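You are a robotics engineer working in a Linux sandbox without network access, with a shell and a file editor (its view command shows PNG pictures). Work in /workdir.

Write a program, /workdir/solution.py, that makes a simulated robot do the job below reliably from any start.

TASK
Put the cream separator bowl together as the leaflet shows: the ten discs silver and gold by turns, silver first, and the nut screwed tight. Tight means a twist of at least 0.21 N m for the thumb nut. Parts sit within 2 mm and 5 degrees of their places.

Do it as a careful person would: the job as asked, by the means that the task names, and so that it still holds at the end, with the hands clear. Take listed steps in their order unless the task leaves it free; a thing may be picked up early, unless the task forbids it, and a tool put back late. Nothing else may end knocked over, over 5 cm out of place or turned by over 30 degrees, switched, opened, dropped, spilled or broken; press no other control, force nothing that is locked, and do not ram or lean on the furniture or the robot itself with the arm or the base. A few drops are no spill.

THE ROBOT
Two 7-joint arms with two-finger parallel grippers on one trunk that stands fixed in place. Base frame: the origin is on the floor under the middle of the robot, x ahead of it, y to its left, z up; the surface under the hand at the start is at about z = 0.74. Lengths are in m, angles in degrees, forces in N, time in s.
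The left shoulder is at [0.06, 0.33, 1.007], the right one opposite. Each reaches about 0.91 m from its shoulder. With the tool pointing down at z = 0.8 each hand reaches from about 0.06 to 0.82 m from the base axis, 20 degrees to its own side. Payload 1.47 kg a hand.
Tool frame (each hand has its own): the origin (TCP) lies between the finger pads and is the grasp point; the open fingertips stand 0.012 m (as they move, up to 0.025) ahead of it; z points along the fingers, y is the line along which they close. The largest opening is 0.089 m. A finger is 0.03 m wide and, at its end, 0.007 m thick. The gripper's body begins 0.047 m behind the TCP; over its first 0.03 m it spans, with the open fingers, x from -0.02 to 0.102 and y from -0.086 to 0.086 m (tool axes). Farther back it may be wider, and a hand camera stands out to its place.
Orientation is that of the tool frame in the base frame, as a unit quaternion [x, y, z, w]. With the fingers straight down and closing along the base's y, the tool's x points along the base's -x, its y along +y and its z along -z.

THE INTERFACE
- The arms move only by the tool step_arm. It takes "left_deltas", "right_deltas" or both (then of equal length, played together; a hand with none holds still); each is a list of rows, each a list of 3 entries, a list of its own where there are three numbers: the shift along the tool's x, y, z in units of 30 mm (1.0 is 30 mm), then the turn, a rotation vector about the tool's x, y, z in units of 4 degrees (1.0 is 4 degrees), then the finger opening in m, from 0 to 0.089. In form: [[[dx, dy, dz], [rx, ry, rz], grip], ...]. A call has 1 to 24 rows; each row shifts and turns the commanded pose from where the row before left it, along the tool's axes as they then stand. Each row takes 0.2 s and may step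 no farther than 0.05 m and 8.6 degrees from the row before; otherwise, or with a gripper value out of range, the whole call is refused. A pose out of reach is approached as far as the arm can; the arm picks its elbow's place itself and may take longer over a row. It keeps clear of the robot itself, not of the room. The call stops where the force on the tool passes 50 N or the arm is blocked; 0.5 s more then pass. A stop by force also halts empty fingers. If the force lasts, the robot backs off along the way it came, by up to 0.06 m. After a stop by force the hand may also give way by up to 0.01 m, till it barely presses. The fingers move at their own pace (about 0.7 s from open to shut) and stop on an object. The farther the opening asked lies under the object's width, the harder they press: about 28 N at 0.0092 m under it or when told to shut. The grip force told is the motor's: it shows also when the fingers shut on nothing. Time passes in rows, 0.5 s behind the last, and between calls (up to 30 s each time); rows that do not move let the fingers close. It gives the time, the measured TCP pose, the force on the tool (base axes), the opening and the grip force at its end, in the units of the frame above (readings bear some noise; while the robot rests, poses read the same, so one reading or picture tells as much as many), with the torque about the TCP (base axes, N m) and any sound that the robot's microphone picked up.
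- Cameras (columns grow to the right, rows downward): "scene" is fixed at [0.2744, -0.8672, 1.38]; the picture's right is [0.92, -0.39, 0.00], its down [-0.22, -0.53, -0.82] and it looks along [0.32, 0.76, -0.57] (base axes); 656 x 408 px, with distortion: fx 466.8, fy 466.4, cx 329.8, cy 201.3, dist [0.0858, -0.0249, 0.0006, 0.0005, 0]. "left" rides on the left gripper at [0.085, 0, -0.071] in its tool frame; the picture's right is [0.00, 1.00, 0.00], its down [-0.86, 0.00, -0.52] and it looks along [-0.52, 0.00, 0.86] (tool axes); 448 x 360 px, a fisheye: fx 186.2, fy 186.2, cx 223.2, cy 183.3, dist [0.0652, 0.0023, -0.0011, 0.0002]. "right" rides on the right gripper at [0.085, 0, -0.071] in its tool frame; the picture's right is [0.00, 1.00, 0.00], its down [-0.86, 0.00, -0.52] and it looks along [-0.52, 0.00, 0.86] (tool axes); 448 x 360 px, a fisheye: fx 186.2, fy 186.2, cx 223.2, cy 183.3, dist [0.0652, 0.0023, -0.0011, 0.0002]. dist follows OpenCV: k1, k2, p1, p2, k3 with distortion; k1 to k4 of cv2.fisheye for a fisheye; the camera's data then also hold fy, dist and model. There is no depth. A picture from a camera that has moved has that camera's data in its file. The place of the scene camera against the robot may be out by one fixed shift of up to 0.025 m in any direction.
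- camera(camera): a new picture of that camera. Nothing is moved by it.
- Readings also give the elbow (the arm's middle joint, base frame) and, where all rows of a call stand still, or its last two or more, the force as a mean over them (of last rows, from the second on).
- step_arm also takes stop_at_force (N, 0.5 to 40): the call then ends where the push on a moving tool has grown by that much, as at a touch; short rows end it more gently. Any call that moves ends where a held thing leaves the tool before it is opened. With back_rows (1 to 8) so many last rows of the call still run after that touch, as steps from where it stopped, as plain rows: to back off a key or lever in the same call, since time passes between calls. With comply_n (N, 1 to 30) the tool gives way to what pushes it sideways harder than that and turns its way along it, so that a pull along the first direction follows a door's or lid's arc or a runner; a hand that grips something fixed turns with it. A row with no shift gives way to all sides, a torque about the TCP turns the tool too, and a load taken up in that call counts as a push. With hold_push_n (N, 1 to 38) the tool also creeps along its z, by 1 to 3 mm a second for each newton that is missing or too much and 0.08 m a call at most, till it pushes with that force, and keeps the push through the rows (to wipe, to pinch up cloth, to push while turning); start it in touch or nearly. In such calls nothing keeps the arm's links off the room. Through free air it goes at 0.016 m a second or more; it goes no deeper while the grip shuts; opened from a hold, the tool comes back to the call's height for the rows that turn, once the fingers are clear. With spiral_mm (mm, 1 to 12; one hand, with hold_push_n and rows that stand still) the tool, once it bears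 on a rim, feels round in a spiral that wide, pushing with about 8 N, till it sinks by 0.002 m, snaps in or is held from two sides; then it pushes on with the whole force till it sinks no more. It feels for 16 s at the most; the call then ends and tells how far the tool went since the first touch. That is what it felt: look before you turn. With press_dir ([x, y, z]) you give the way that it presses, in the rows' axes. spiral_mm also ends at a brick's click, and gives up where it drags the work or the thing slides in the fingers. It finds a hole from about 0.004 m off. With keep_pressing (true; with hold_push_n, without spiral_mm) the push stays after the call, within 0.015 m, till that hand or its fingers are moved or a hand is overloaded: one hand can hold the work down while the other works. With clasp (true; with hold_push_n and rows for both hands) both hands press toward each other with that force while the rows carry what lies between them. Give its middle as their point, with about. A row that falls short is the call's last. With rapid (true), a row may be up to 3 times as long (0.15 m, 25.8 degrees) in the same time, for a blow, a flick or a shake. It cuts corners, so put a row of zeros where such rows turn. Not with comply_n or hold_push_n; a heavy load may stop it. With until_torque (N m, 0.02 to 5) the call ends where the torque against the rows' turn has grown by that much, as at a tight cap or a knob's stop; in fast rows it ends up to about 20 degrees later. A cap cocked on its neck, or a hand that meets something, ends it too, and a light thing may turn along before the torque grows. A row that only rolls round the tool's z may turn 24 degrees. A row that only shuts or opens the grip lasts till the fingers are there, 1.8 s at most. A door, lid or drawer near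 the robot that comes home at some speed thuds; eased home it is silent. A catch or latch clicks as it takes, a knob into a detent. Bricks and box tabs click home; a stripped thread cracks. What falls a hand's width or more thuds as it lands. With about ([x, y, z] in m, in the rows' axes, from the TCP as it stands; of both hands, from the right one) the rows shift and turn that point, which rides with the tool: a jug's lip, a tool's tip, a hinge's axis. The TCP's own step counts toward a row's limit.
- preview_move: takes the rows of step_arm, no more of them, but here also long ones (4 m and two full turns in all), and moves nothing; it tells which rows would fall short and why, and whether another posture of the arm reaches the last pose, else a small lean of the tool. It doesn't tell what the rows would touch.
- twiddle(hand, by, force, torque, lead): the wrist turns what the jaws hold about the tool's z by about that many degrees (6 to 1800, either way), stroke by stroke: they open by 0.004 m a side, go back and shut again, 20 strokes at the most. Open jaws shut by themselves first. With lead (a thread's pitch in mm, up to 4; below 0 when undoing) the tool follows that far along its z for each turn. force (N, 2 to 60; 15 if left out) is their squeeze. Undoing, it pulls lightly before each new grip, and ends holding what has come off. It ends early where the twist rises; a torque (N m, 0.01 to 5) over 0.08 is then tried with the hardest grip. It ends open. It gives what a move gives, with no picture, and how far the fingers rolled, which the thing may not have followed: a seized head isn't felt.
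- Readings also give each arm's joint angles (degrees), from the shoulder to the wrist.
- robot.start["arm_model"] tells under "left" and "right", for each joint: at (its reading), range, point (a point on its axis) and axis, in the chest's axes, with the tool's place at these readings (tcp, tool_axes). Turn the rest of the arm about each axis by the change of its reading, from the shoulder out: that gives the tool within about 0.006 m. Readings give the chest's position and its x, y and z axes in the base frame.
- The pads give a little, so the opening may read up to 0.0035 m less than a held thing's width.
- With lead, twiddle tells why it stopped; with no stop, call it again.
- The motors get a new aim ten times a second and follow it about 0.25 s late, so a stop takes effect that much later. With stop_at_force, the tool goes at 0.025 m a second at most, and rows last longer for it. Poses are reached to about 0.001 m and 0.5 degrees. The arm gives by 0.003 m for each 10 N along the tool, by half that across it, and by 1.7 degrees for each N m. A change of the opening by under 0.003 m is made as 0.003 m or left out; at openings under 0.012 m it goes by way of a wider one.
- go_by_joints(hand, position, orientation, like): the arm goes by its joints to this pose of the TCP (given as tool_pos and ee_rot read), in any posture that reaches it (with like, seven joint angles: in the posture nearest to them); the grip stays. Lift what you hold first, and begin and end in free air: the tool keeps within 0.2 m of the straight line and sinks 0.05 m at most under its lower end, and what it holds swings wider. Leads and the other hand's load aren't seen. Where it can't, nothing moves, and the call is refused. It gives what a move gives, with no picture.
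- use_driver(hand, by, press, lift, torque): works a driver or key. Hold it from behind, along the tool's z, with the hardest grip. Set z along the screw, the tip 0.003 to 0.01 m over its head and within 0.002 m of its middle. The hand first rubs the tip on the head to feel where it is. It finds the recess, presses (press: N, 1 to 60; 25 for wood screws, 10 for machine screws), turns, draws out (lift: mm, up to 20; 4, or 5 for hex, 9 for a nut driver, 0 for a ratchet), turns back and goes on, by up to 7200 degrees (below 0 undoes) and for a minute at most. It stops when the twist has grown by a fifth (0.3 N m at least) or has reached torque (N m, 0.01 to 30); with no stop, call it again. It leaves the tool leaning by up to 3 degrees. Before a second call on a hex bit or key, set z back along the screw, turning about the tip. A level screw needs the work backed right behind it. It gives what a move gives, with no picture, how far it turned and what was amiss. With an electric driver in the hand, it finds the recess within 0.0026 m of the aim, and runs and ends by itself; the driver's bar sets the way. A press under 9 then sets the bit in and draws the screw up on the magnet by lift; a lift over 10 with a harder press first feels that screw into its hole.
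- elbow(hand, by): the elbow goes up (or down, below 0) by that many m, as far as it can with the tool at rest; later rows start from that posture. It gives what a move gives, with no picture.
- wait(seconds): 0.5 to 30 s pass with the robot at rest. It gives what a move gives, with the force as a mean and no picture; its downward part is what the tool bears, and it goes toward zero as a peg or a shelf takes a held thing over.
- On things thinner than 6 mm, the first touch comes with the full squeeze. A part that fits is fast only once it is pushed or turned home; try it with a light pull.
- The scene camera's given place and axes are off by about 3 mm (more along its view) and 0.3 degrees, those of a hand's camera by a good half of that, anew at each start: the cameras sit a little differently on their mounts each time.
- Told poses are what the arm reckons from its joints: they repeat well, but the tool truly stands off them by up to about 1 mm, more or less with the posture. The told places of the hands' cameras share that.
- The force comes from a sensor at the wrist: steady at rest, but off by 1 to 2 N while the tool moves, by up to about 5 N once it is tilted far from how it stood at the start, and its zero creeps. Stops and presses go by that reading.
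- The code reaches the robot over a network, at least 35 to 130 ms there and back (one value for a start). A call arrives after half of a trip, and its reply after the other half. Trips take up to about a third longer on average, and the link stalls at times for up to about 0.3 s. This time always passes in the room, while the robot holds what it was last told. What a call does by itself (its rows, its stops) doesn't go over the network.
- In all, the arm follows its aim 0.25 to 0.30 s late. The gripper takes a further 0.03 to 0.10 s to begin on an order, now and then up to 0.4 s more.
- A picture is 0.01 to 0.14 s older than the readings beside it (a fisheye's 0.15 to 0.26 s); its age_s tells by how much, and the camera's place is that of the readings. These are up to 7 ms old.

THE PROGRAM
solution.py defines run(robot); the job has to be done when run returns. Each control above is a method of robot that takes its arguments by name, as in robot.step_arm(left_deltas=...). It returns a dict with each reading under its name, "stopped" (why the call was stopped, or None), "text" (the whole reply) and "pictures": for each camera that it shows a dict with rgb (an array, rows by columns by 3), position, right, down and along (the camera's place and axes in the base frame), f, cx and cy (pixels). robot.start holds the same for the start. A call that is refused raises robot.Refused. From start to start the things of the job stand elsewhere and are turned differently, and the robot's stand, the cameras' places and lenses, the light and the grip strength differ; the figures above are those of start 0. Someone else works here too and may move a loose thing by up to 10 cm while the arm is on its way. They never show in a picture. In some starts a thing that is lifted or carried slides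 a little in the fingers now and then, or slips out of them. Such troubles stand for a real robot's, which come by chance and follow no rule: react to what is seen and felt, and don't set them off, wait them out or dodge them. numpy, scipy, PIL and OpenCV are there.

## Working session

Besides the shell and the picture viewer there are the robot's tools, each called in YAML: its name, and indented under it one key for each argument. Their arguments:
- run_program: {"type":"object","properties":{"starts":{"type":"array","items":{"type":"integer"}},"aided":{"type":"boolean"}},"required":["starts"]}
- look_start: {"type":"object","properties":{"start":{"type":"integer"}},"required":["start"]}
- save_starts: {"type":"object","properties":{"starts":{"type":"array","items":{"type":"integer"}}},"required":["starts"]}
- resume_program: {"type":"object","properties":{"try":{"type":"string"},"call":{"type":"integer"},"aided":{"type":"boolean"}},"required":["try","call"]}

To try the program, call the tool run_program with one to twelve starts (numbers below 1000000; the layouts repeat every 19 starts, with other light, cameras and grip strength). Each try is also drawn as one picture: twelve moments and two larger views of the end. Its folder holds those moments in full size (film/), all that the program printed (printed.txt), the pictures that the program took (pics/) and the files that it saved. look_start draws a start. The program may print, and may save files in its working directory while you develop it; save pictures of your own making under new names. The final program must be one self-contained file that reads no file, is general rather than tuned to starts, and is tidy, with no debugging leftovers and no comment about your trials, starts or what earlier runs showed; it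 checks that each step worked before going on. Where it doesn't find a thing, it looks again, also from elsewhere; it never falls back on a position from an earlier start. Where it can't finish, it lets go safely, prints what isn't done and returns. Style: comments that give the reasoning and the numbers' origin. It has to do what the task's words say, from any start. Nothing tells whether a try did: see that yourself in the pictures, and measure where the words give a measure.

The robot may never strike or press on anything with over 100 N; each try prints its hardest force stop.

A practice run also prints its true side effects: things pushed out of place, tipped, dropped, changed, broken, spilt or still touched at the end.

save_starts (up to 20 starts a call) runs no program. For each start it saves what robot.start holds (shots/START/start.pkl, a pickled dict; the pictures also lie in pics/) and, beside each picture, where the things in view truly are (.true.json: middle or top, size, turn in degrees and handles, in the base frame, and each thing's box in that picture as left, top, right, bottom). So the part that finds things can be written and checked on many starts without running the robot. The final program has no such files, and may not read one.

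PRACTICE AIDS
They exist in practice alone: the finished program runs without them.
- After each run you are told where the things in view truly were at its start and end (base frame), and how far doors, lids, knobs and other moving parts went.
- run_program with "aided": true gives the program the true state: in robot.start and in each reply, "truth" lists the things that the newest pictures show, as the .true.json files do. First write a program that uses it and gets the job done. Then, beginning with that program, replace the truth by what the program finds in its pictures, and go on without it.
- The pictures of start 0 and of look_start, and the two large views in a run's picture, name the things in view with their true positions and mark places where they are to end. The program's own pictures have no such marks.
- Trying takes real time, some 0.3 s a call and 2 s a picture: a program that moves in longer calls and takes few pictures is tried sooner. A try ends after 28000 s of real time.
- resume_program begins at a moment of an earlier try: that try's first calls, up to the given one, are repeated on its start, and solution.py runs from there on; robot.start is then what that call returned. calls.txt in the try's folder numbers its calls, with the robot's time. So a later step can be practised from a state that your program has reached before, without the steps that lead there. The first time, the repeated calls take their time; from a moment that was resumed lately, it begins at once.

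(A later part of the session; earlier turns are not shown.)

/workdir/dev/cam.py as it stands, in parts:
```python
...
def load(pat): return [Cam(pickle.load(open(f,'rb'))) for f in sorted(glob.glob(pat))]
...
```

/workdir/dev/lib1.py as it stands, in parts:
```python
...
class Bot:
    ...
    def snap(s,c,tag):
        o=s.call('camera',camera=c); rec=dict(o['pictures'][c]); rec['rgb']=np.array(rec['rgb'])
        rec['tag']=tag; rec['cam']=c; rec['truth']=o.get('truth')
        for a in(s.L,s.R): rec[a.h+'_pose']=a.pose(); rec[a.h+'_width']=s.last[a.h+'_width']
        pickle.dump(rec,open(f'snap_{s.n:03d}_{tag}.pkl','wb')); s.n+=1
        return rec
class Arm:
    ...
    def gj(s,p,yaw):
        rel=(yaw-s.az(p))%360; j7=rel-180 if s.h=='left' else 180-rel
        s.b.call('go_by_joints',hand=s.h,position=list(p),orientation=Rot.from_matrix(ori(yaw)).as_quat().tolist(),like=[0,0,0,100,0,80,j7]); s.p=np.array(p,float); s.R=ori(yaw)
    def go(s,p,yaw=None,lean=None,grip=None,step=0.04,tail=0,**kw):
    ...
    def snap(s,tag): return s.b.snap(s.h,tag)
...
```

View /workdir/v/a.png

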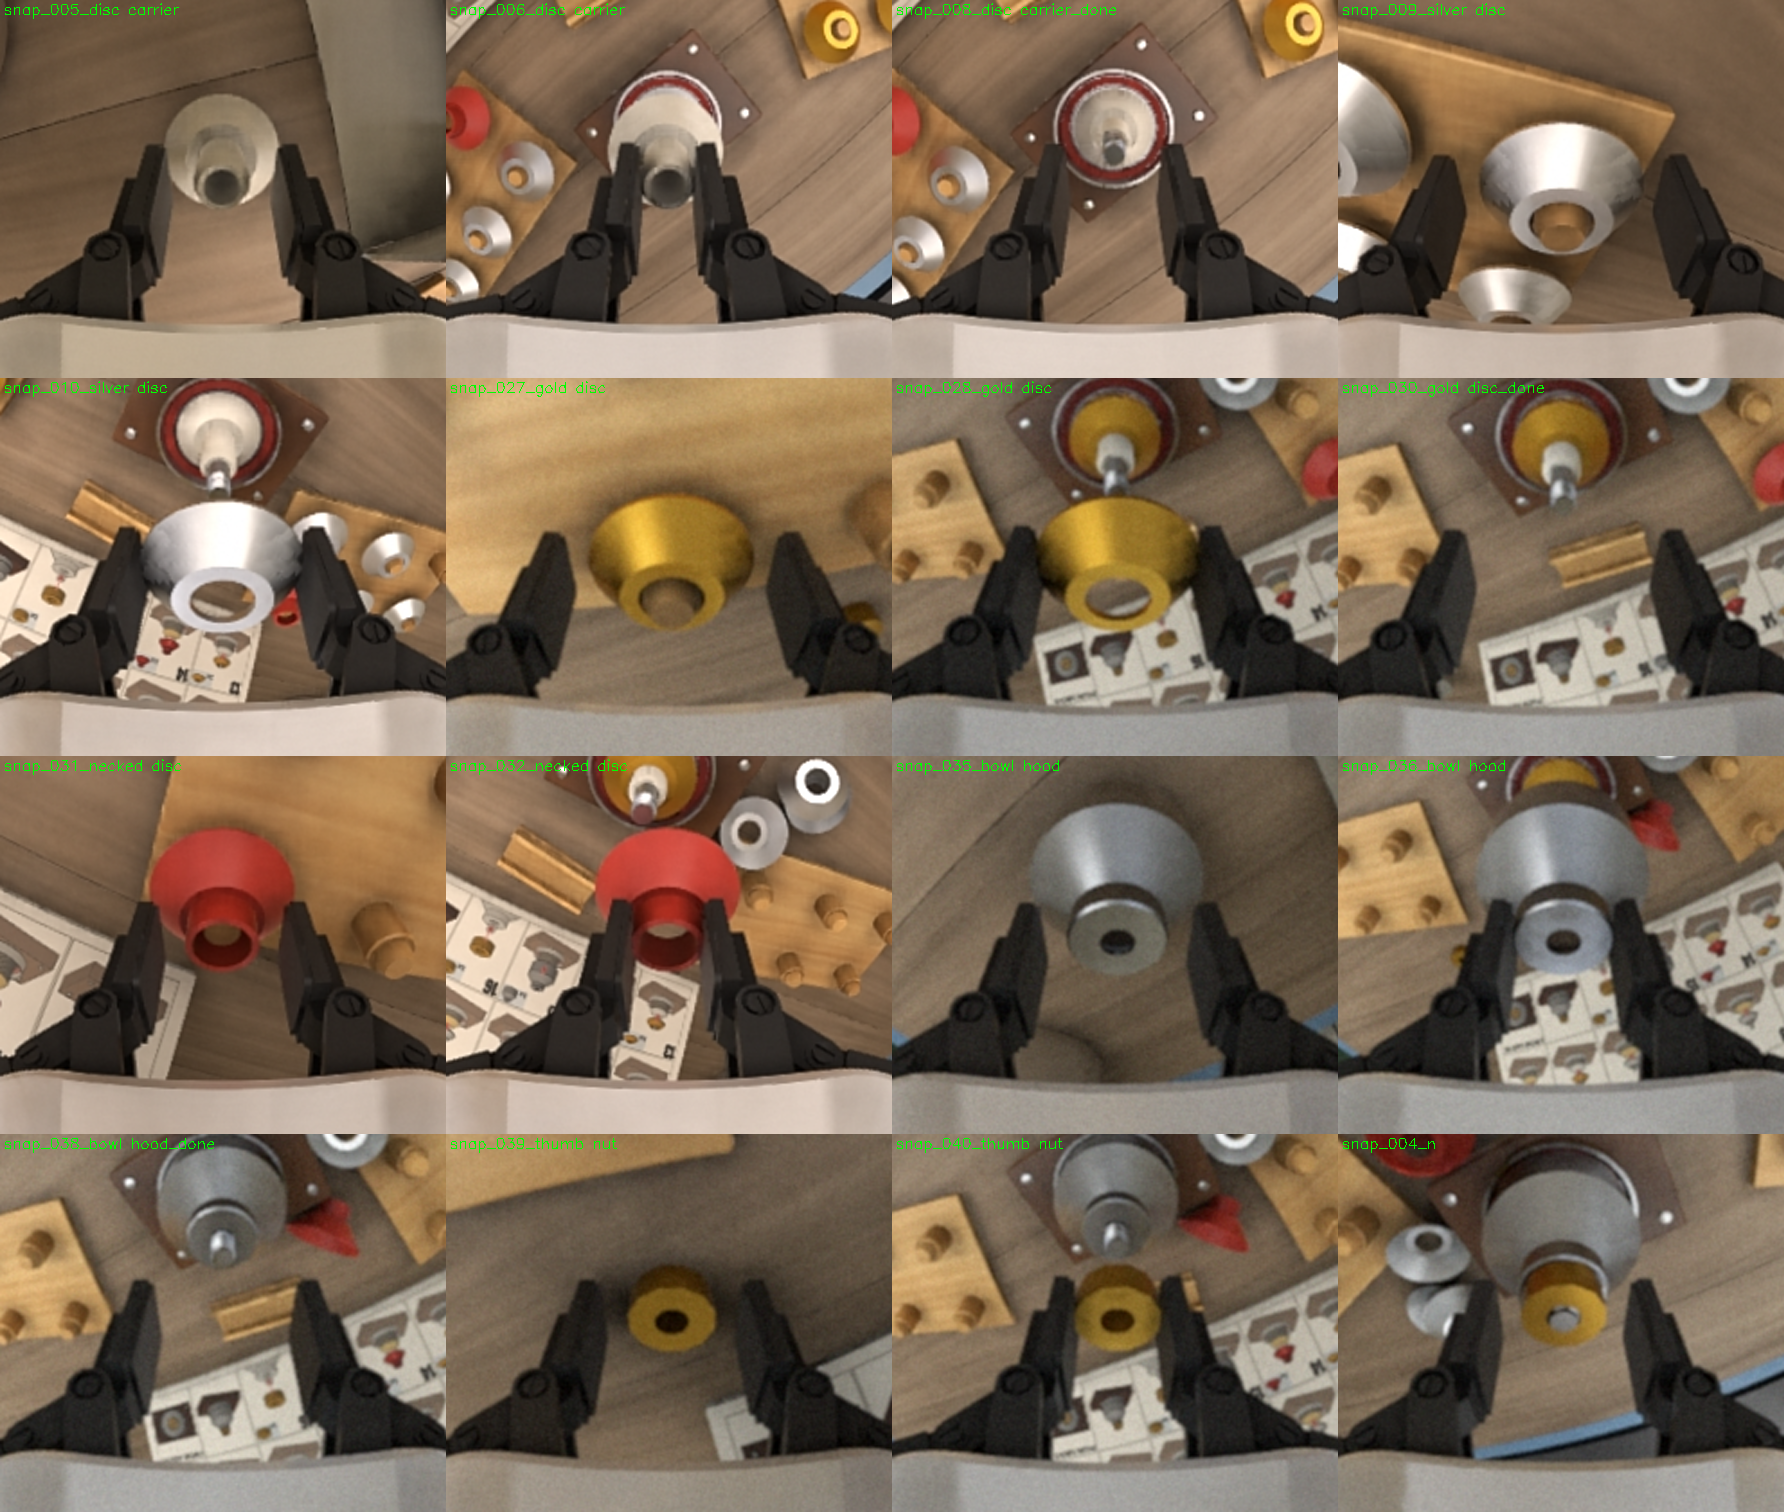

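```bash
mkdir -p /workdir/src && cd /workdir && cat > src/a_head.py <<'E'
"""Assemble a cream separator bowl: ring, carrier, ten discs, necked disc, hood, nut."""
import cv2
import numpy as np
from scipy import ndimage
from scipy.optimize import least_squares
from scipy.spatial.transform import Rotation

MM = 0.001
TABLE = 0.74
UP = np.array([0.0, 0.0, 1.0])


def unit(v):
    return v / (np.linalg.norm(v, axis=-1, keepdims=True) + 1e-12)


def turn(axis, degrees):
    return Rotation.from_euler(axis, degrees, degrees=True).as_matrix()


def fingertip(opening):
    """How far the fingertips stand ahead of the TCP; they swing forward as they shut."""
    return MM * np.interp(opening / MM, [0, 18, 32, 45, 60, 75, 89],
                          [24.1, 25.2, 24.9, 23.6, 20.9, 17.2, 12.2])


E
cat > src/b_vision.py <<'E'
class Shape:
    """A solid of revolution, as (radius, height) pairs in mm from the middle of its foot.

    section: its cross-section, which tells what it hides of itself.
    circles, walls: the rims and the straight flanks that show as edges.
    skin: circles on its surface, where its colour is read.
    """

    def __init__(self, section, circles, walls, skin):
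        self.circles, self.walls, self.skin = circles, walls, skin
        self.radius, self.height = np.max(section, axis=0) * MM
        solid = np.zeros((1400, 500), np.uint8)                  # 0.1 mm cells
        cv2.fillPoly(solid, [np.round(np.array(section) * 10).astype(np.int32)], 1)
        # Shaved by 0.5 mm, so that a point on the surface isn't hidden by that surface.
        self.solid = cv2.erode(solid, np.ones((11, 11), np.uint8), borderType=cv2.BORDER_REPLICATE)

    def in_sight(self, points, eye):
        ray = points[:, None] + unit(eye - points)[:, None] * np.arange(1, 120, 1.0)[:, None]
        r = (10 * np.hypot(ray[..., 0], ray[..., 1])).astype(int)
        z = (10 * ray[..., 2]).astype(int)
        inside = (r < 500) & (z >= 0) & (z < 1400)
        return ~(self.solid[z.clip(0, 1399), r.clip(0, 499)] * inside).any(axis=1)

    def edges(self, eye, spacing):
        """Points and directions of the edges seen from eye (in the shape's frame, m)."""
        eye = eye / MM
        bearing, away = np.arctan2(eye[1], eye[0]), np.hypot(eye[0], eye[1])
        points, along, ids = [], [], []
        for i, (r, z) in enumerate(self.circles):
            n = max(8, int(2 * np.pi * r / spacing))
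            a = bearing + (np.arange(n) + 0.5) * 2 * np.pi / n
            points.append(np.c_[r * np.cos(a), r * np.sin(a), np.full(n, z)])
            along.append(np.c_[-np.sin(a), np.cos(a), np.zeros(n)])
            ids += [i] * n
        for i, ((r0, z0), (r1, z1)) in enumerate(self.walls):
            # A cone's outline lies where its surface runs along the line of sight.
            cosine = (r0 + (r1 - r0) / (z1 - z0) * (eye[2] - z0)) / (away + 1e-9)
            if abs(cosine) < 1:
                n = max(1, int(np.hypot(r1 - r0, z1 - z0) / spacing))
                for a in bearing + np.arccos(cosine) * np.array([-1, 1]):
                    ends = np.array([[r * np.cos(a), r * np.sin(a), z] for r, z in ((r0, z0), (r1, z1))])
                    points.append(ends[0] + np.outer((np.arange(n) + 0.5) / n, ends[1] - ends[0]))
                    along.append(np.tile(unit(ends[1] - ends[0]), (n, 1)))
                    ids += [100 + i] * n
        points, along = np.vstack(points), np.vstack(along)
        seen = self.in_sight(points, eye)
        self.ids = np.array(ids)[seen]
        return points[seen] * MM, along[seen]

    def surface(self, eye):
        a = np.arange(24) * np.pi / 12
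        points = np.vstack([np.c_[r * np.cos(a), r * np.sin(a), np.full(24, z)] for r, z in self.skin])
        return points[self.in_sight(points, eye / MM)] * MM


DISC = Shape(section=[(30, 0), (30, 2), (17, 17), (11, 17), (11, 15), (16, 15), (28, 0)],
             circles=[(30, 0.5), (17, 17), (11, 17)],
             walls=[((30, 2), (17, 17))],
             skin=[(26.5, 6), (21.5, 12), (14, 17)])
NECKED = Shape(section=[(32, 0), (32, 2), (16, 20), (13.3, 20), (13.3, 33), (11, 33), (11, 18), (15, 18), (30, 0)],
               circles=[(32, 0.5), (13.3, 20), (13.3, 33)],
               walls=[((32, 2), (16, 20)), ((13.3, 20), (13.3, 33))],
               skin=[(28, 6.5), (21, 14.5), (13.3, 26)])
CARRIER = Shape(section=[(30, 0), (30, 2), (17.5, 17), (10.3, 17), (10.3, 53), (8.5, 59), (6.7, 59), (6.7, 0)],
                circles=[(30, 0.5), (17.5, 17), (6.7, 59)],
                walls=[((30, 2), (17.5, 17)), ((10.3, 17), (10.3, 53))],
                skin=[(26, 7), (21, 13), (10.3, 35)])
HOOD = Shape(section=[(39, 0), (39, 32), (18, 59), (18, 71), (6, 71), (6, 68), (15, 68), (15, 58), (37, 31), (37, 0)],
             circles=[(39, 0), (39, 32), (18, 59), (18, 71), (6, 71)],
             walls=[((39, 0), (39, 32)), ((39, 32), (18, 59)), ((18, 59), (18, 71))],
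             skin=[(34, 38.5), (25, 50), (12, 71)])
NUT = Shape(section=[(16, 0), (16, 14), (6, 14), (6, 0)],
            circles=[(16, 0), (16, 14), (6, 14)],
            walls=[((16, 0), (16, 14))],
            skin=[(13, 14), (9.5, 14)])
RING = Shape(section=[(39, 0), (39, 3), (32.5, 3), (32.5, 0)],
             circles=[(39, 1.5), (32.5, 1.5)],
             walls=[],
             skin=[(35.7, 3)])
BASE = Shape(section=[(44, 22.5), (44, 46), (41, 46), (41, 36), (32, 36), (32, 38.5), (5.5, 38.5),
                      (5.5, 126.5), (0, 126.5), (0, 22.5)],
             circles=[(44, 46), (32, 38.5), (5.5, 126.5)],
             walls=[((5.5, 45), (5.5, 126))],
             skin=[(25, 38.5), (15, 38.5)])


class Picture:
    """A hand camera's picture, with the camera's place corrected by its measured mount."""

    def __init__(self, shot, tool, opening, mount):
        self.rgb = np.asarray(shot["rgb"])
        self.focal = np.array([shot["f"], shot["fy"]])
        self.centre = np.array([shot["cx"], shot["cy"]])
        self.dist = np.asarray(shot["dist"], float)
        self.tool = tool
        self.told_eye = np.asarray(shot["position"], float)
        self.told_axes = Rotation.from_matrix(np.c_[shot["right"], shot["down"], shot["along"]]).as_matrix()
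        self.set_mount(mount)
        # Brightness and two colour differences: gold on wood differs in colour alone.
        r, g, b = np.moveaxis(cv2.GaussianBlur(self.rgb.astype(np.float32), (0, 0), 0.7), 2, 0)
        self.channels = np.dstack([(r + g + b) / 3, 1.2 * (r - g), 1.2 * (g - b)])
        self.free = self.free_of_hand(opening)
        # Edge direction as a double angle, saturating at a step of about a tenth of the local
        # brightness: sun patches and shade then count alike, and grain counts for nothing.
        gx = cv2.Sobel(self.channels, -1, 1, 0, scale=1 / 8)
        gy = cv2.Sobel(self.channels, -1, 0, 1, scale=1 / 8)
        xx, xy, yy = ((a * b).sum(axis=2) for a, b in ((gx, gx), (gx, gy), (gy, gy)))
        floor = 1.0 + 0.035 * cv2.GaussianBlur(self.channels[..., 0], (0, 0), 3)
        scale = self.free / (xx + yy + floor ** 2)
        self.grain = np.dstack([(xx - yy) * scale, 2 * xy * scale, self.free]).astype(np.float32)

    def set_mount(self, mount):
        self.eye = self.told_eye + self.told_axes @ mount[:3]
        self.axes = self.told_axes @ Rotation.from_rotvec(mount[3:]).as_matrix()

    def project(self, points):
        x, y, z = np.moveaxis((points - self.eye) @ self.axes, -1, 0)
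        r = np.hypot(x, y) + 1e-12
        t = np.arctan2(r, z)
        t2, k = t * t, self.dist
        stretch = t * (1 + t2 * (k[0] + t2 * (k[1] + t2 * (k[2] + t2 * k[3])))) / r
        return np.stack([x * stretch, y * stretch], axis=-1) * self.focal + self.centre

    def free_of_hand(self, opening):
        """1 where the picture shows the room: inside the lens circle, and not the own hand."""
        free = np.zeros(self.rgb.shape[:2], np.uint8)
        cv2.circle(free, tuple(int(c) for c in self.centre), int(1.16 * self.focal[0]), 1, -1)
        half, tip = opening / 2, fingertip(opening)
        pad = [(x, half + y, tip - z) for x in (-0.016, 0.016)
               for y, z in ((-0.001, -0.001), (0.008, -0.001), (-0.001, 0.045), (0.016, 0.018), (0.02, 0.045))]
        link = [(x, y, z) for x in (-0.016, 0.016)
                for y, z in ((half + 0.006, tip - 0.036), (half + 0.024, tip - 0.032), (0.03, -0.047), (0.075, -0.047))]
        pieces = [np.array(piece) * [1, side, 1] for piece in (pad, link) for side in (-1, 1)]
        pieces.append(np.array([(x, y, -0.046) for x in (-0.022, 0.04) for y in np.linspace(-0.09, 0.09, 9)]))
        for piece in pieces:
            outline = cv2.convexHull(self.project(self.tool[0] + piece @ self.tool[1].T).astype(np.int32))
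            cv2.fillConvexPoly(free, outline, 0)
        free[int(self.centre[1] + 0.72 * self.focal[1]):] = 0
        return cv2.erode(free, np.ones((3, 3), np.uint8), borderValue=0).astype(np.float32)

    @staticmethod
    def read(image, pixels):
        flat = pixels.reshape(-1, 2).astype(np.float32)
        rows = -(-len(flat) // 1000)                              # remap takes 32767 rows at most
        values = cv2.remap(image, np.resize(flat, (rows, 1000, 2)), None, cv2.INTER_LINEAR)
        return values.reshape((rows * 1000,) + image.shape[2:])[:len(flat)].reshape(pixels.shape[:-1] + image.shape[2:])

    def agreement(self, points, along):
        """Per edge point: how well the picture has an edge that runs this way (-1 to 1), and
        whether the point is in view."""
        pixels = self.project(points)
        tx, ty = np.moveaxis(unit(self.project(points + along * MM) - pixels), -1, 0)
        grain = self.read(self.grain, pixels)
        return grain[..., 0] * (ty * ty - tx * tx) - grain[..., 1] * 2 * tx * ty, grain[..., 2]

    def scores(self, shape, places, axes):
        """For each place of the shape: the share of its edges that is found, and the weight of
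        that evidence, which falls with distance and with what is out of view."""
        score, weight = np.zeros(len(places)), np.zeros(len(places))
        eyes = (self.eye - places) @ axes
        distance = np.linalg.norm(eyes, axis=1)
        bearing = np.arctan2(eyes[:, 1], eyes[:, 0])
        steep = np.round(np.degrees(np.arcsin(eyes[:, 2] / distance)) / 6) * 6
        useful = (self.read(self.free, self.project(places)) > 0) | (len(places) < 500)
        useful &= self.eye[2] - places[:, 2] > 0.5 * distance
        for angle in np.unique(steep[useful]):
            # The outline changes little within 6 degrees of steepness; the bearing only turns it.
            group = np.flatnonzero(useful & (steep == angle))
            eye = np.median(distance[group]) * turn("y", -angle)[:, 0]
            points, along = shape.edges(eye, spacing=6)
            spin = axes @ Rotation.from_rotvec(np.outer(bearing[group], UP)).as_matrix()
            spin = spin.transpose(0, 2, 1)
            found, seen = self.agreement(places[group, None] + points @ spin, along @ spin)
            score[group] = found.sum(axis=1) / (seen.sum(axis=1) + 1e-6)
            weight[group] = seen.mean(axis=1) ** 3 / distance[group] ** 2
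        return score, weight


def search(shape, pictures, z, low, high, step, axes=np.eye(3), count=12):
    """The best places for a shape with its foot at height z, as (score, place), best first."""
    x, y = np.meshgrid(np.arange(low[0], high[0], step), np.arange(low[1], high[1], step), indexing="ij")
    places = np.c_[x.ravel(), y.ravel(), np.full(x.size, z)]
    total, weights = np.zeros(x.size), np.full(x.size, 1.5)   # a far, partial glimpse proves little
    for picture in pictures:
        score, weight = picture.scores(shape, places, axes)
        total += score * weight
        weights += weight
    score = (total / weights).reshape(x.shape)
    peaks = np.flatnonzero(score == ndimage.maximum_filter(score, int(0.03 / step) | 1))
    peaks = peaks[np.argsort(-score.ravel()[peaks])][:count]
    return [(score.ravel()[i], places[i]) for i in peaks]


def colour(shape, pictures, place, axes=np.eye(3)):
    """Log brightness, redness and yellowness of a shape's skin, against the table in the same
    picture; that takes out each camera's exposure and colour cast."""
    readings, weights = [], []
    for picture in pictures:
        pixels = picture.project(place + shape.surface((picture.eye - place) @ axes) @ axes.T)
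        pixels = pixels[picture.read(picture.free, pixels) > 0.99]
        if len(pixels) > 8:
            readings.append(np.median(tone(picture.read(picture.rgb, pixels)), axis=0) - picture.table_tone)
            weights.append(len(pixels) / np.sum((picture.eye - place) ** 2) ** 2)
    return np.average(readings, axis=0, weights=weights) if readings else np.zeros(3)


def tone(rgb):
    r, g, b = np.moveaxis(np.log(rgb + 10.0), -1, 0)
    return np.stack([(r + g + b) / 3, r - g, g - b], axis=-1)


E
cat > dev/util.py <<'E'
import sys,glob,json,pickle,time,os
src=''.join(open(f).read() for f in sorted(glob.glob('/workdir/src/[ab]_*.py')))
exec(compile(src,'SRC','exec'))
def pic(f,mount=np.zeros(6)):
    r=pickle.load(open(f,'rb')); h=r['cam']; p=Picture(r,r[h+'_pose'],r[h+'_width'],mount); p.rec=r; p.hand=h; p.file=f
    return p
def truth(k):
    T={}
    for f in glob.glob(f'/workdir/shots/{k%19}/pics/*.true.json'):
        for t in json.load(open(f))['things']: T[(t['name'],tuple(t['centre']))]=t
    return list(T.values())
def sheet(ims,f,cols=4):
    ims=list(ims)
    while len(ims)%cols: ims.append(ims[0]*0)
    cv2.imwrite(f,np.vstack([np.hstack(ims[j:j+cols]) for j in range(0,len(ims),cols)]))
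def maskview(p):
    im=p.rgb[...,::-1].copy(); im=np.clip(im*1.0+30,0,255).astype(np.uint8)
    c,_=cv2.findContours(p.free.astype(np.uint8),cv2.RETR_LIST,cv2.CHAIN_APPROX_NONE); cv2.drawContours(im,c,-1,(0,255,0),1); return im
E
cat > /tmp/a.py <<'E'
exec(open('dev/util.py').read())
ims=[cv2.resize(maskview(pic(f))[150:],None,fx=1.4,fy=1.4) for f in sorted(glob.glob('runs/003_start0/snap_00[0-6]*'))+['runs/011_start21/snap_007_s.pkl','runs/011_start25/snap_002_s.pkl']]
sheet(ims,'v/a.png',3)
E
python /tmp/a.py
```

```text
(no output)
```

View /workdir/v/a.png

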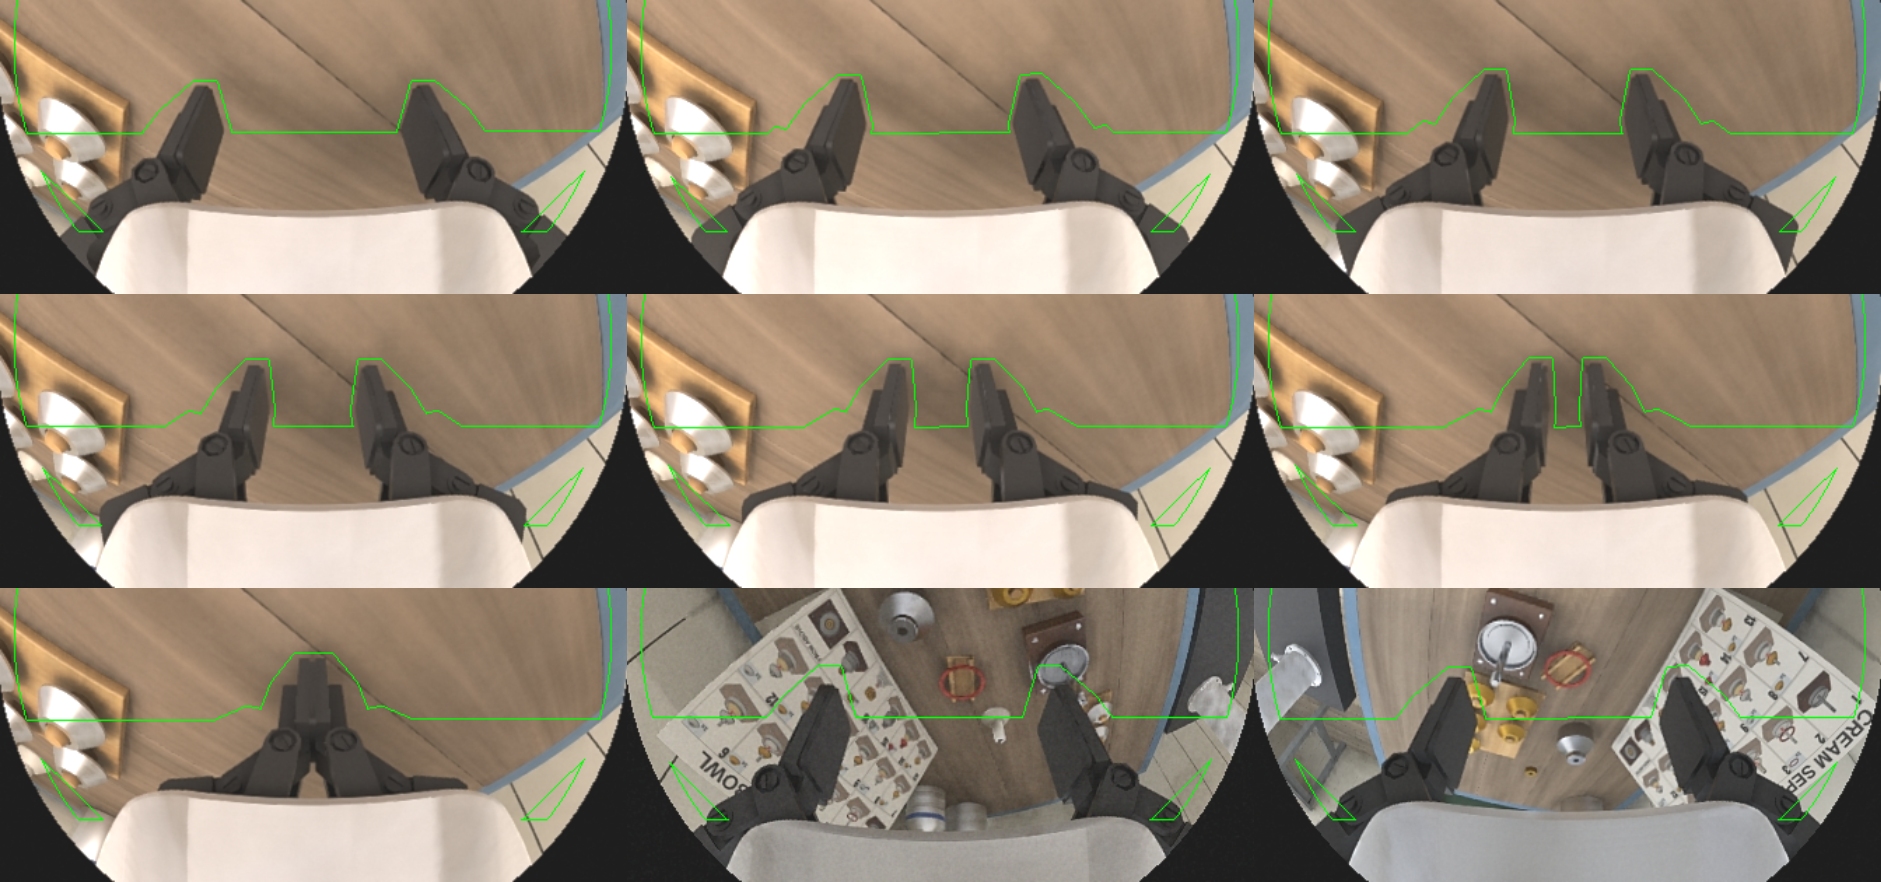

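```bash
cd /workdir; cat > /tmp/a.py <<'E'
exec(open('dev/util.py').read())
for s in range(19,29):
  for n in (0,5):
    p=pic(f'runs/011_start{s}/snap_00{n}_s.pkl'); o,R=p.tool
    e=(p.eye-o)@R; A=R.T@p.axes
    dark=(cv2.GaussianBlur(p.rgb.max(2),(0,0),1)<55)
    tips=[]
    for sd in(-1,1):
        u=p.project(o+R@np.array([0.015,sd*(0.0445+0.003),0.0122])); c=int(u[0]); col=dark[185:260,c-1:c+2].all(1); tips.append((np.round(u,1).tolist(),185+int(np.argmax(col))))
    print(s,p.hand,np.round(e*1000,1),np.round(A[:,2],3),p.focal,p.centre,tips)
E
python /tmp/a.py
```

```text
19 left [ 83.7  -0.2 -70.9] [-0.517 -0.001  0.856] [186.2 186.2] [223.2 183.3] [([145.2, 209.5], 219), ([302.2, 209.5], 215)]
19 right [ 85.5  -0.2 -70.7] [-0.517  0.     0.856] [186.2 186.2] [223.2 183.3] [([145.5, 212.0], 220), ([301.4, 211.9], 216)]
20 left [ 84.5  -1.3 -71.2] [-0.517 -0.001  0.856] [186.2 186.2] [223.2 183.3] [([147.4, 210.4], 217), ([303.5, 210.1], 217)]
20 right [ 85.4   0.4 -71. ] [-0.516 -0.002  0.856] [186.2 186.2] [223.2 183.3] [([145.1, 211.8], 215), ([300.8, 211.6], 214)]
21 left [ 85.9   0.8 -70.9] [-0.517 -0.001  0.856] [186.2 186.2] [223.2 183.3] [([144.5, 212.2], 212), ([299.9, 212.3], 214)]
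21 right [ 84.5  -0.3 -71. ] [-0.518  0.002  0.855] [186.2 186.2] [223.2 183.3] [([145.1, 210.2], 219), ([301.4, 210.2], 233)]
22 left [ 85.2  -1.4 -70.9] [-0.517  0.001  0.856] [186.2 186.2] [223.2 183.3] [([147.1, 211.4], 214), ([303.0, 211.4], 211)]
22 right [ 85.5   0.6 -70.9] [-0.517  0.004  0.856] [186.2 186.2] [223.2 183.3] [([143.8, 211.6], 216), ([299.4, 211.8], 216)]
23 left [ 86.3  -0.1 -70.6] [-0.519  0.     0.855] [186.2 186.2] [223.2 183.3] [([145.6, 212.7], 216), ([301.0, 212.7], 215)]
23 right [ 84.6  -0.  -71. ] [-0.518 -0.002  0.856] [186.2 186.2] [223.2 183.3] [([145.5, 210.5], 222), ([301.7, 210.3], 218)]
24 left [ 86.3   0.2 -71. ] [-0.515  0.001  0.857] [186.2 186.2] [223.2 183.3] [([145.3, 213.1], 215), ([300.2, 213.0], 215)]
24 right [ 84.4   0.2 -70.9] [-0.518  0.001  0.855] [186.2 186.2] [223.2 183.3] [([144.6, 210.0], 213), ([301.1, 210.0], 213)]
25 left [ 84.8  -1.1 -70.9] [-0.517 -0.001  0.856] [186.2 186.2] [223.2 183.3] [([147.0, 211.0], 216), ([303.1, 210.9], 215)]
25 right [ 85.6   0.2 -71.1] [-0.517  0.     0.856] [186.2 186.2] [223.2 183.3] [([145.1, 211.7], 218), ([300.4, 211.7], 222)]
26 left [ 84.2   0.5 -71. ] [-0.517  0.001  0.856] [186.2 186.2] [223.2 183.3] [([144.1, 209.9], 217), ([300.7, 210.1], 217)]
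26 right [ 85.7  -0.6 -70.4] [-0.518  0.001  0.855] [186.2 186.2] [223.2 183.3] [([145.9, 212.4], 233), ([301.9, 212.5], 215)]
27 left [ 85.9   1.2 -70.7] [-0.517 -0.003  0.856] [186.2 186.2] [223.2 183.3] [([144.3, 212.4], 219), ([299.8, 212.3], 219)]
27 right [ 84.2  -0.6 -70.7] [-0.517  0.     0.856] [186.2 186.2] [223.2 183.3] [([145.7, 210.4], 217), ([302.5, 210.3], 215)]
28 left [ 86.6   0.7 -71.3] [-0.517 -0.001  0.856] [186.2 186.2] [223.2 183.3] [([145.2, 212.7], 214), ([299.7, 212.5], 217)]
28 right [ 84.2  -0.  -71.1] [-0.516 -0.002  0.856] [186.2 186.2] [223.2 183.3] [([145.3, 210.0], 215), ([301.8, 210.0], 212)]
```

```bash
cd /workdir; python - <<'E'
s=open('src/b_vision.py').read()
s=s.replace('''        pieces = [np.array(piece) * [1, side, 1] for piece in (pad, link) for side in (-1, 1)]
        pieces.append(np.array([(x, y, -0.046) for x in (-0.022, 0.04) for y in np.linspace(-0.09, 0.09, 9)]))
        for piece in pieces:
''','''        for piece in (np.array(piece) * [1, side, 1] for piece in (pad, link) for side in (-1, 1)):
''').replace("0.72 * self.focal[1]):] = 0","0.58 * self.focal[1]):] = 0            # the gripper's body")
s=s.replace("for y, z in ((-0.001, -0.001), (0.008, -0.001), (-0.001, 0.045), (0.016, 0.018), (0.02, 0.045))]","for y, z in ((-0.001, 0), (0.008, 0), (-0.001, 0.047), (0.013, 0.018), (0.016, 0.045))]")
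s=s.replace("((half + 0.006, tip - 0.036), (half + 0.024, tip - 0.032), (0.03, -0.047), (0.075, -0.047))","((half + 0.002, tip - 0.04), (half + 0.022, tip - 0.036), (half / 2, -0.047), (0.075, -0.047))")
open('src/b_vision.py','w').write(s)
E
cat > dev/t1.py <<'E'
exec(open('dev/util.py').read())
K=[('silver disc',DISC,0.763),('gold disc',DISC,0.763),('necked disc',NECKED,0.761),('disc carrier',CARRIER,.74),('bowl hood',HOOD,.74),('thumb nut',NUT,.74),('rubber ring',RING,.756),('base',BASE,.74)]
for d in sys.argv[1:]:
    s=int(d.split('start')[1]); T=truth(s)
    P=[pic(f) for f in sorted(glob.glob(d+'/snap_00*_s.pkl'))]
    for h in('left','right'):
        g=np.stack(np.meshgrid(np.arange(.32,.7,.01),np.arange(-.6,.6,.01),[.74]),-1).reshape(-1,3); v=[]
        for p in P:
            if p.hand==h: u=p.project(g); u=u[p.read(p.free,u)>.99]; v.append(tone(p.read(p.rgb,u)))
        for p in P:
            if p.hand==h: p.table_tone=np.median(np.vstack(v),0)
    print('START',s,np.round(P[0].table_tone,2),np.round(P[-1].table_tone,2)); t0=time.time()
    for nm,sh,z in K:
        if nm!='gold disc': C=search(sh,P,z,(0.28,-0.62),(0.92,0.55),0.004,count=30)
        out=[];nf=0
        for sc,pl in C:
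            t=min(T,key=lambda t:np.hypot(*(np.array(t['centre'][:2])-pl[:2]))+(t['name']=='peg board')+(t['name']=='ring rest')); e=np.hypot(*(np.array(t['centre'][:2])-pl[:2]))
            ok=t['name']==nm and e<0.012
            if nm.endswith('r disc') or nm.endswith('d disc') and nm[0]=='g':
                if t['name'] in('silver disc','gold disc') and not ok and e<.012: continue
            if ok or nf<2:
                c=colour(sh,P,pl); out.append(f"{'*' if ok else t['name'][:3] if e<.03 else '?'}{sc:.2f}"+(f"/{e*1000:.0f}" if ok else '')+f"[{c[1]:.2f},{c[2]:.2f}]"+(str(np.round(pl[:2],3)) if nm=='base' and nf==0 else '')); nf+=not ok
        print('  ',nm[:6],' '.join(out))
    print('  time',round(time.time()-t0,1))
E
python dev/t1.py runs/011_start19 runs/011_start2[13]
```

```text
START 19 [4.8  0.14 0.18] [4.63 0.16 0.2 ]
   silver *0.64/4[-0.10,-0.11] *0.62/4[-0.08,-0.10] *0.62/2[-0.09,-0.11] *0.59/2[-0.08,-0.10] *0.55/4[-0.07,-0.10] nec0.48[0.73,-0.00] ?0.39[-0.10,-0.12]
   gold d *0.70/2[0.12,0.68] *0.69/4[0.15,0.69] *0.69/3[0.13,0.66] *0.62/5[0.14,0.65] *0.61/5[0.15,0.67] nec0.48[0.73,-0.00] ?0.39[-0.10,-0.12]
   necked *0.57/3[0.70,-0.01] gol0.57[0.15,0.65] gol0.57[0.14,0.70]
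   disc c *0.51/3[-0.10,-0.09] gol0.42[0.12,0.69] gol0.31[0.13,0.64]
   bowl h *0.48/8[-0.11,-0.12] rub0.30[0.08,0.04] gol0.25[0.08,0.30]
   thumb  *0.70/5[0.10,0.59] gol0.38[0.11,0.72] gol0.33[0.10,0.70]
   rubber *0.71/6[0.44,0.05] nec0.61[0.22,0.12] gol0.46[0.05,0.16]
   base ?0.40[-0.15,-0.21][ 0.508 -0.104] bow0.18[-0.14,-0.18]
  time 18.7
START 21 [4.7  0.19 0.23] [4.57 0.17 0.21]
   silver *0.69/1[-0.11,-0.14] *0.68/1[-0.11,-0.11] *0.61/3[-0.10,-0.12] nec0.60[0.79,-0.00] *0.60/1[-0.09,-0.10] *0.59/1[-0.08,-0.11] ?0.34[-0.09,-0.12]
   gold d *0.63/3[0.13,0.74] *0.62/4[0.13,0.74] *0.62/3[0.13,0.69] *0.62/3[0.13,0.72] *0.61/3[0.13,0.73] nec0.60[0.79,-0.00] ?0.34[-0.09,-0.12]
   necked *0.68/1[0.77,0.00] gol0.57[0.13,0.70] gol0.56[0.14,0.71]
   disc c *0.58/3[-0.11,-0.10] sil0.36[-0.10,-0.10] sil0.35[-0.08,-0.11]
   bowl h *0.53/1[-0.13,-0.15] nec0.26[0.40,0.05] ?0.24[-0.14,-0.18]
   thumb  *0.69/1[0.13,0.65] sil0.32[-0.11,-0.13] gol0.30[0.10,0.72]
   rubber *0.67/1[0.53,0.05] nec0.59[0.16,0.15] gol0.47[0.06,0.20]
   base ?0.46[-0.14,-0.19][0.508 0.004] bow0.16[-0.15,-0.20]
  time 18.9
START 23 [4.85 0.11 0.19] [4.86 0.19 0.23]
   silver *0.70/0[-0.10,-0.10] *0.67/0[-0.09,-0.11] *0.64/1[-0.07,-0.05] *0.63/3[-0.09,-0.11] nec0.55[0.75,0.01] *0.54/2[-0.07,-0.08] ?0.33[-0.09,-0.12]
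   gold d *0.61/2[0.13,0.67] *0.61/1[0.12,0.64] *0.58/4[0.13,0.66] *0.57/2[0.14,0.67] *0.56/4[0.13,0.66] nec0.55[0.75,0.01] ?0.33[-0.09,-0.12]
   necked *0.59/1[0.74,0.00] sil0.54[-0.08,-0.08] sil0.54[-0.07,-0.08]
   disc c *0.52/1[-0.11,-0.11] sil0.32[-0.08,-0.09] sil0.31[-0.08,-0.11]
   bowl h *0.44/3[-0.12,-0.14] ?0.28[-0.13,-0.16] rub0.26[0.13,0.06]
   thumb  *0.63/5[0.13,0.65] gol0.37[0.10,0.67] gol0.35[0.09,0.69]
   rubber *0.69/4[0.39,0.04] nec0.61[0.22,0.13] gol0.46[0.06,0.20]
   base ?0.45[-0.13,-0.16][0.508 0.   ] ?0.15[-0.10,-0.12]
  time 17.9
```

```bash
cd /workdir; cat > /tmp/a.py <<'E'
exec(open('dev/util.py').read())
ims=[]
for s,c,yaw in((19,(0.813,-0.124),-1),(24,(0.799,0.007),-2),(27,(0.872,-0.06),-2)):
  for n in(1,2,6,7):
    p=pic(f'runs/011_start{s}/snap_00{n}_s.pkl'); im=cv2.resize(p.rgb[...,::-1],None,fx=1,fy=1)
    R=turn('z',yaw); o=np.r_[c,0.74]
    C=np.array([[-0.0965,-.21,0.003],[-0.0965,.21,0.003],[0.04,.21,0.265],[0.04,-.21,0.265]])
    for i in range(4):
        for u in np.linspace(0,1,25):
            q=p.project(o+R@(C[i]*(1-u)+C[(i+1)%4]*u)); cv2.circle(im,tuple(np.round(q).astype(int)),1,(0,255,0),-1)
    ims.append(im[:310])
sheet(ims,'v/a.png',4)
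E
python /tmp/a.py
```

```text
(no output)
```

View /workdir/v/a.png

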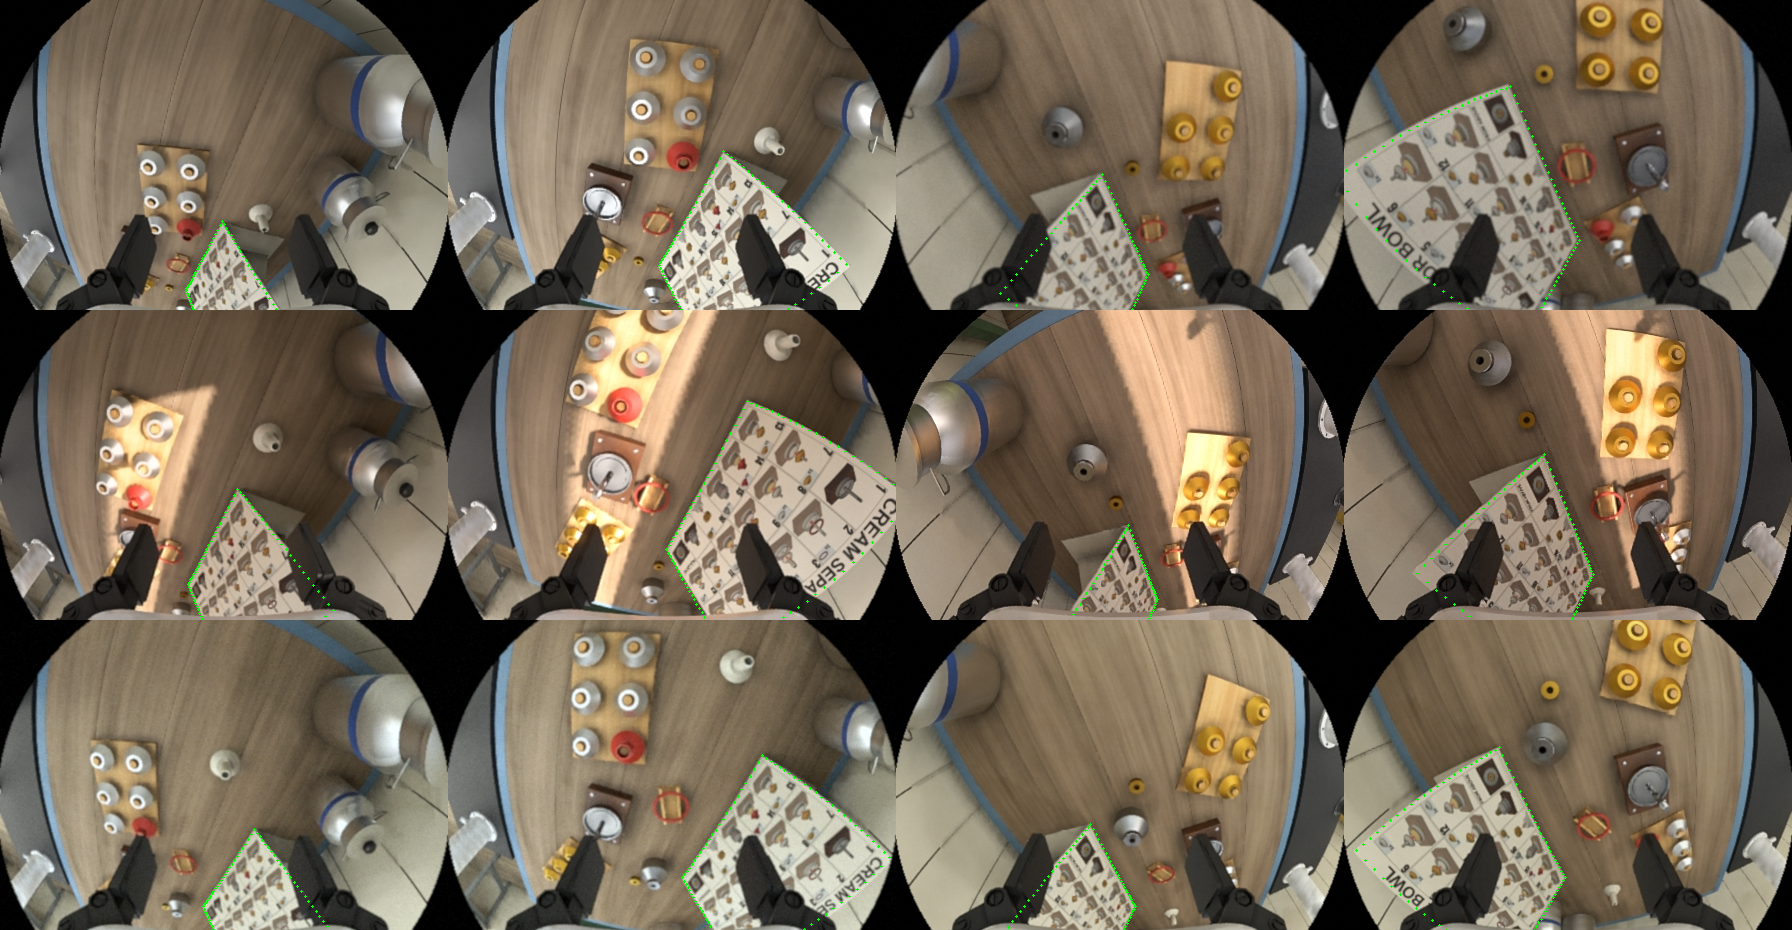

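```bash
cd /workdir; cat > dev/e9.py <<'E'
def run(robot):
    b=Bot(robot)
    b.L.gj([0.48,0.15,1.0],90); b.R.gj([0.42,-0.35,1.03],90)
    b.R.go([0.48,-0.08,1.15],90,-59)
    for yaw,w in((90,0.089),(90,0.018),(180,0.018),(270,0.018),(270,0.074)):
        b.L.go([0.48,0.15,0.98],yaw,0,grip=w,tail=3); b.R.snap('hand')
E
cat dev/lib1.py dev/e9.py > solution.py
```

```text
(no output)
```

run_program:
  starts: [23]
  aided: true

```text
start 23: the program ran to its end; ended at 23 s after 13 calls; force stops 0; side effects: none; picture: runs/012_start23/film.png
truly, at the start (base frame, m): rubber ring middle [0.608, -0.039, 0.757], turned -87.0 degrees; disc carrier middle [0.423, 0.296, 0.769], turned -131.0 degrees; silver disc middle [0.608, 0.32, 0.771], turned -108.0 degrees; gold disc middle [0.463, -0.169, 0.771], turned -79.0 degrees; silver disc middle [0.582, 0.238, 0.771], turned -108.0 degrees; gold disc middle [0.479, -0.254, 0.771], turned -79.0 degrees; silver disc middle [0.556, 0.156, 0.771], turned -108.0 degrees; gold disc middle [0.495, -0.338, 0.771], turned -79.0 degrees; silver disc middle [0.688, 0.295, 0.771], turned -108.0 degrees; gold disc middle [0.545, -0.154, 0.771], turned -79.0 degrees; silver disc middle [0.662, 0.213, 0.771], turned -108.0 degrees; gold disc middle [0.561, -0.238, 0.771], turned -79.0 degrees; necked disc middle [0.636, 0.131, 0.777], turned -108.0 degrees; bowl hood middle [0.707, -0.117, 0.775], turned -5.0 degrees; thumb nut middle [0.723, -0.214, 0.747], turned 5.0 degrees; peg board middle [0.52, -0.246, 0.763], turned -79.0 degrees
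truly, at the end (base frame, m): rubber ring middle [0.608, -0.039, 0.757], turned -87.0 degrees; disc carrier middle [0.423, 0.296, 0.769], turned -131.0 degrees; silver disc middle [0.608, 0.32, 0.771], turned -108.0 degrees; gold disc middle [0.463, -0.169, 0.771], turned -79.0 degrees; silver disc middle [0.582, 0.238, 0.771], turned -108.0 degrees; gold disc middle [0.479, -0.254, 0.771], turned -79.0 degrees; silver disc middle [0.556, 0.156, 0.771], turned -108.0 degrees; gold disc middle [0.495, -0.338, 0.771], turned -79.0 degrees; silver disc middle [0.688, 0.295, 0.771], turned -108.0 degrees; gold disc middle [0.545, -0.154, 0.771], turned -79.0 degrees; silver disc middle [0.662, 0.213, 0.771], turned -108.0 degrees; gold disc middle [0.561, -0.238, 0.771], turned -79.0 degrees; necked disc middle [0.636, 0.131, 0.777], turned -108.0 degrees; bowl hood middle [0.707, -0.117, 0.775], turned -5.0 degrees; thumb nut middle [0.723, -0.214, 0.747], turned 5.0 degrees; peg board middle [0.622, 0.226, 0.763], turned -108.0 degrees
```

```bash
cd /workdir; cat > /tmp/a.py <<'E'
exec(open('dev/util.py').read())
ims=[]
for f in sorted(glob.glob('runs/012_start23/snap*')):
    p=pic(f); o,R=p.rec['left_pose']
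    # rectify on the vertical plane through the TCP, facing the camera
    U,Z=np.meshgrid(np.arange(-.15,.15,.0007),np.arange(.25,-.05,-.0007))
    P=o+U[...,None]*np.array([1,0,0])+Z[...,None]*UP
    im=p.read(p.rgb,p.project(P))[...,::-1].copy()
    for u in np.arange(-.14,.15,.02): cv2.line(im,(int((u+.15)/.0007),0),(int((u+.15)/.0007),430),(0,255,0) if abs(u)>1e-6 else (0,0,255),1)
    for z in np.arange(-.04,.25,.02): cv2.line(im,(0,int((.25-z)/.0007)),(430,int((.25-z)/.0007)),(0,255,0) if abs(z)>1e-6 else (0,0,255),1)
    ims.append(cv2.addWeighted(im,.35,p.read(p.rgb,p.project(P))[...,::-1].copy(),.8,10)); print(p.eye-o)
sheet(ims,'v/a.png',3)
E
python /tmp/a.py
```

```text
[ 3.000e-04 -3.335e-01  1.340e-01]
[ 0.0004 -0.3335  0.1339]
[ 3.000e-04 -3.337e-01  1.338e-01]
[ 3.000e-04 -3.334e-01  1.338e-01]
[ 3.000e-04 -3.334e-01  1.338e-01]
```

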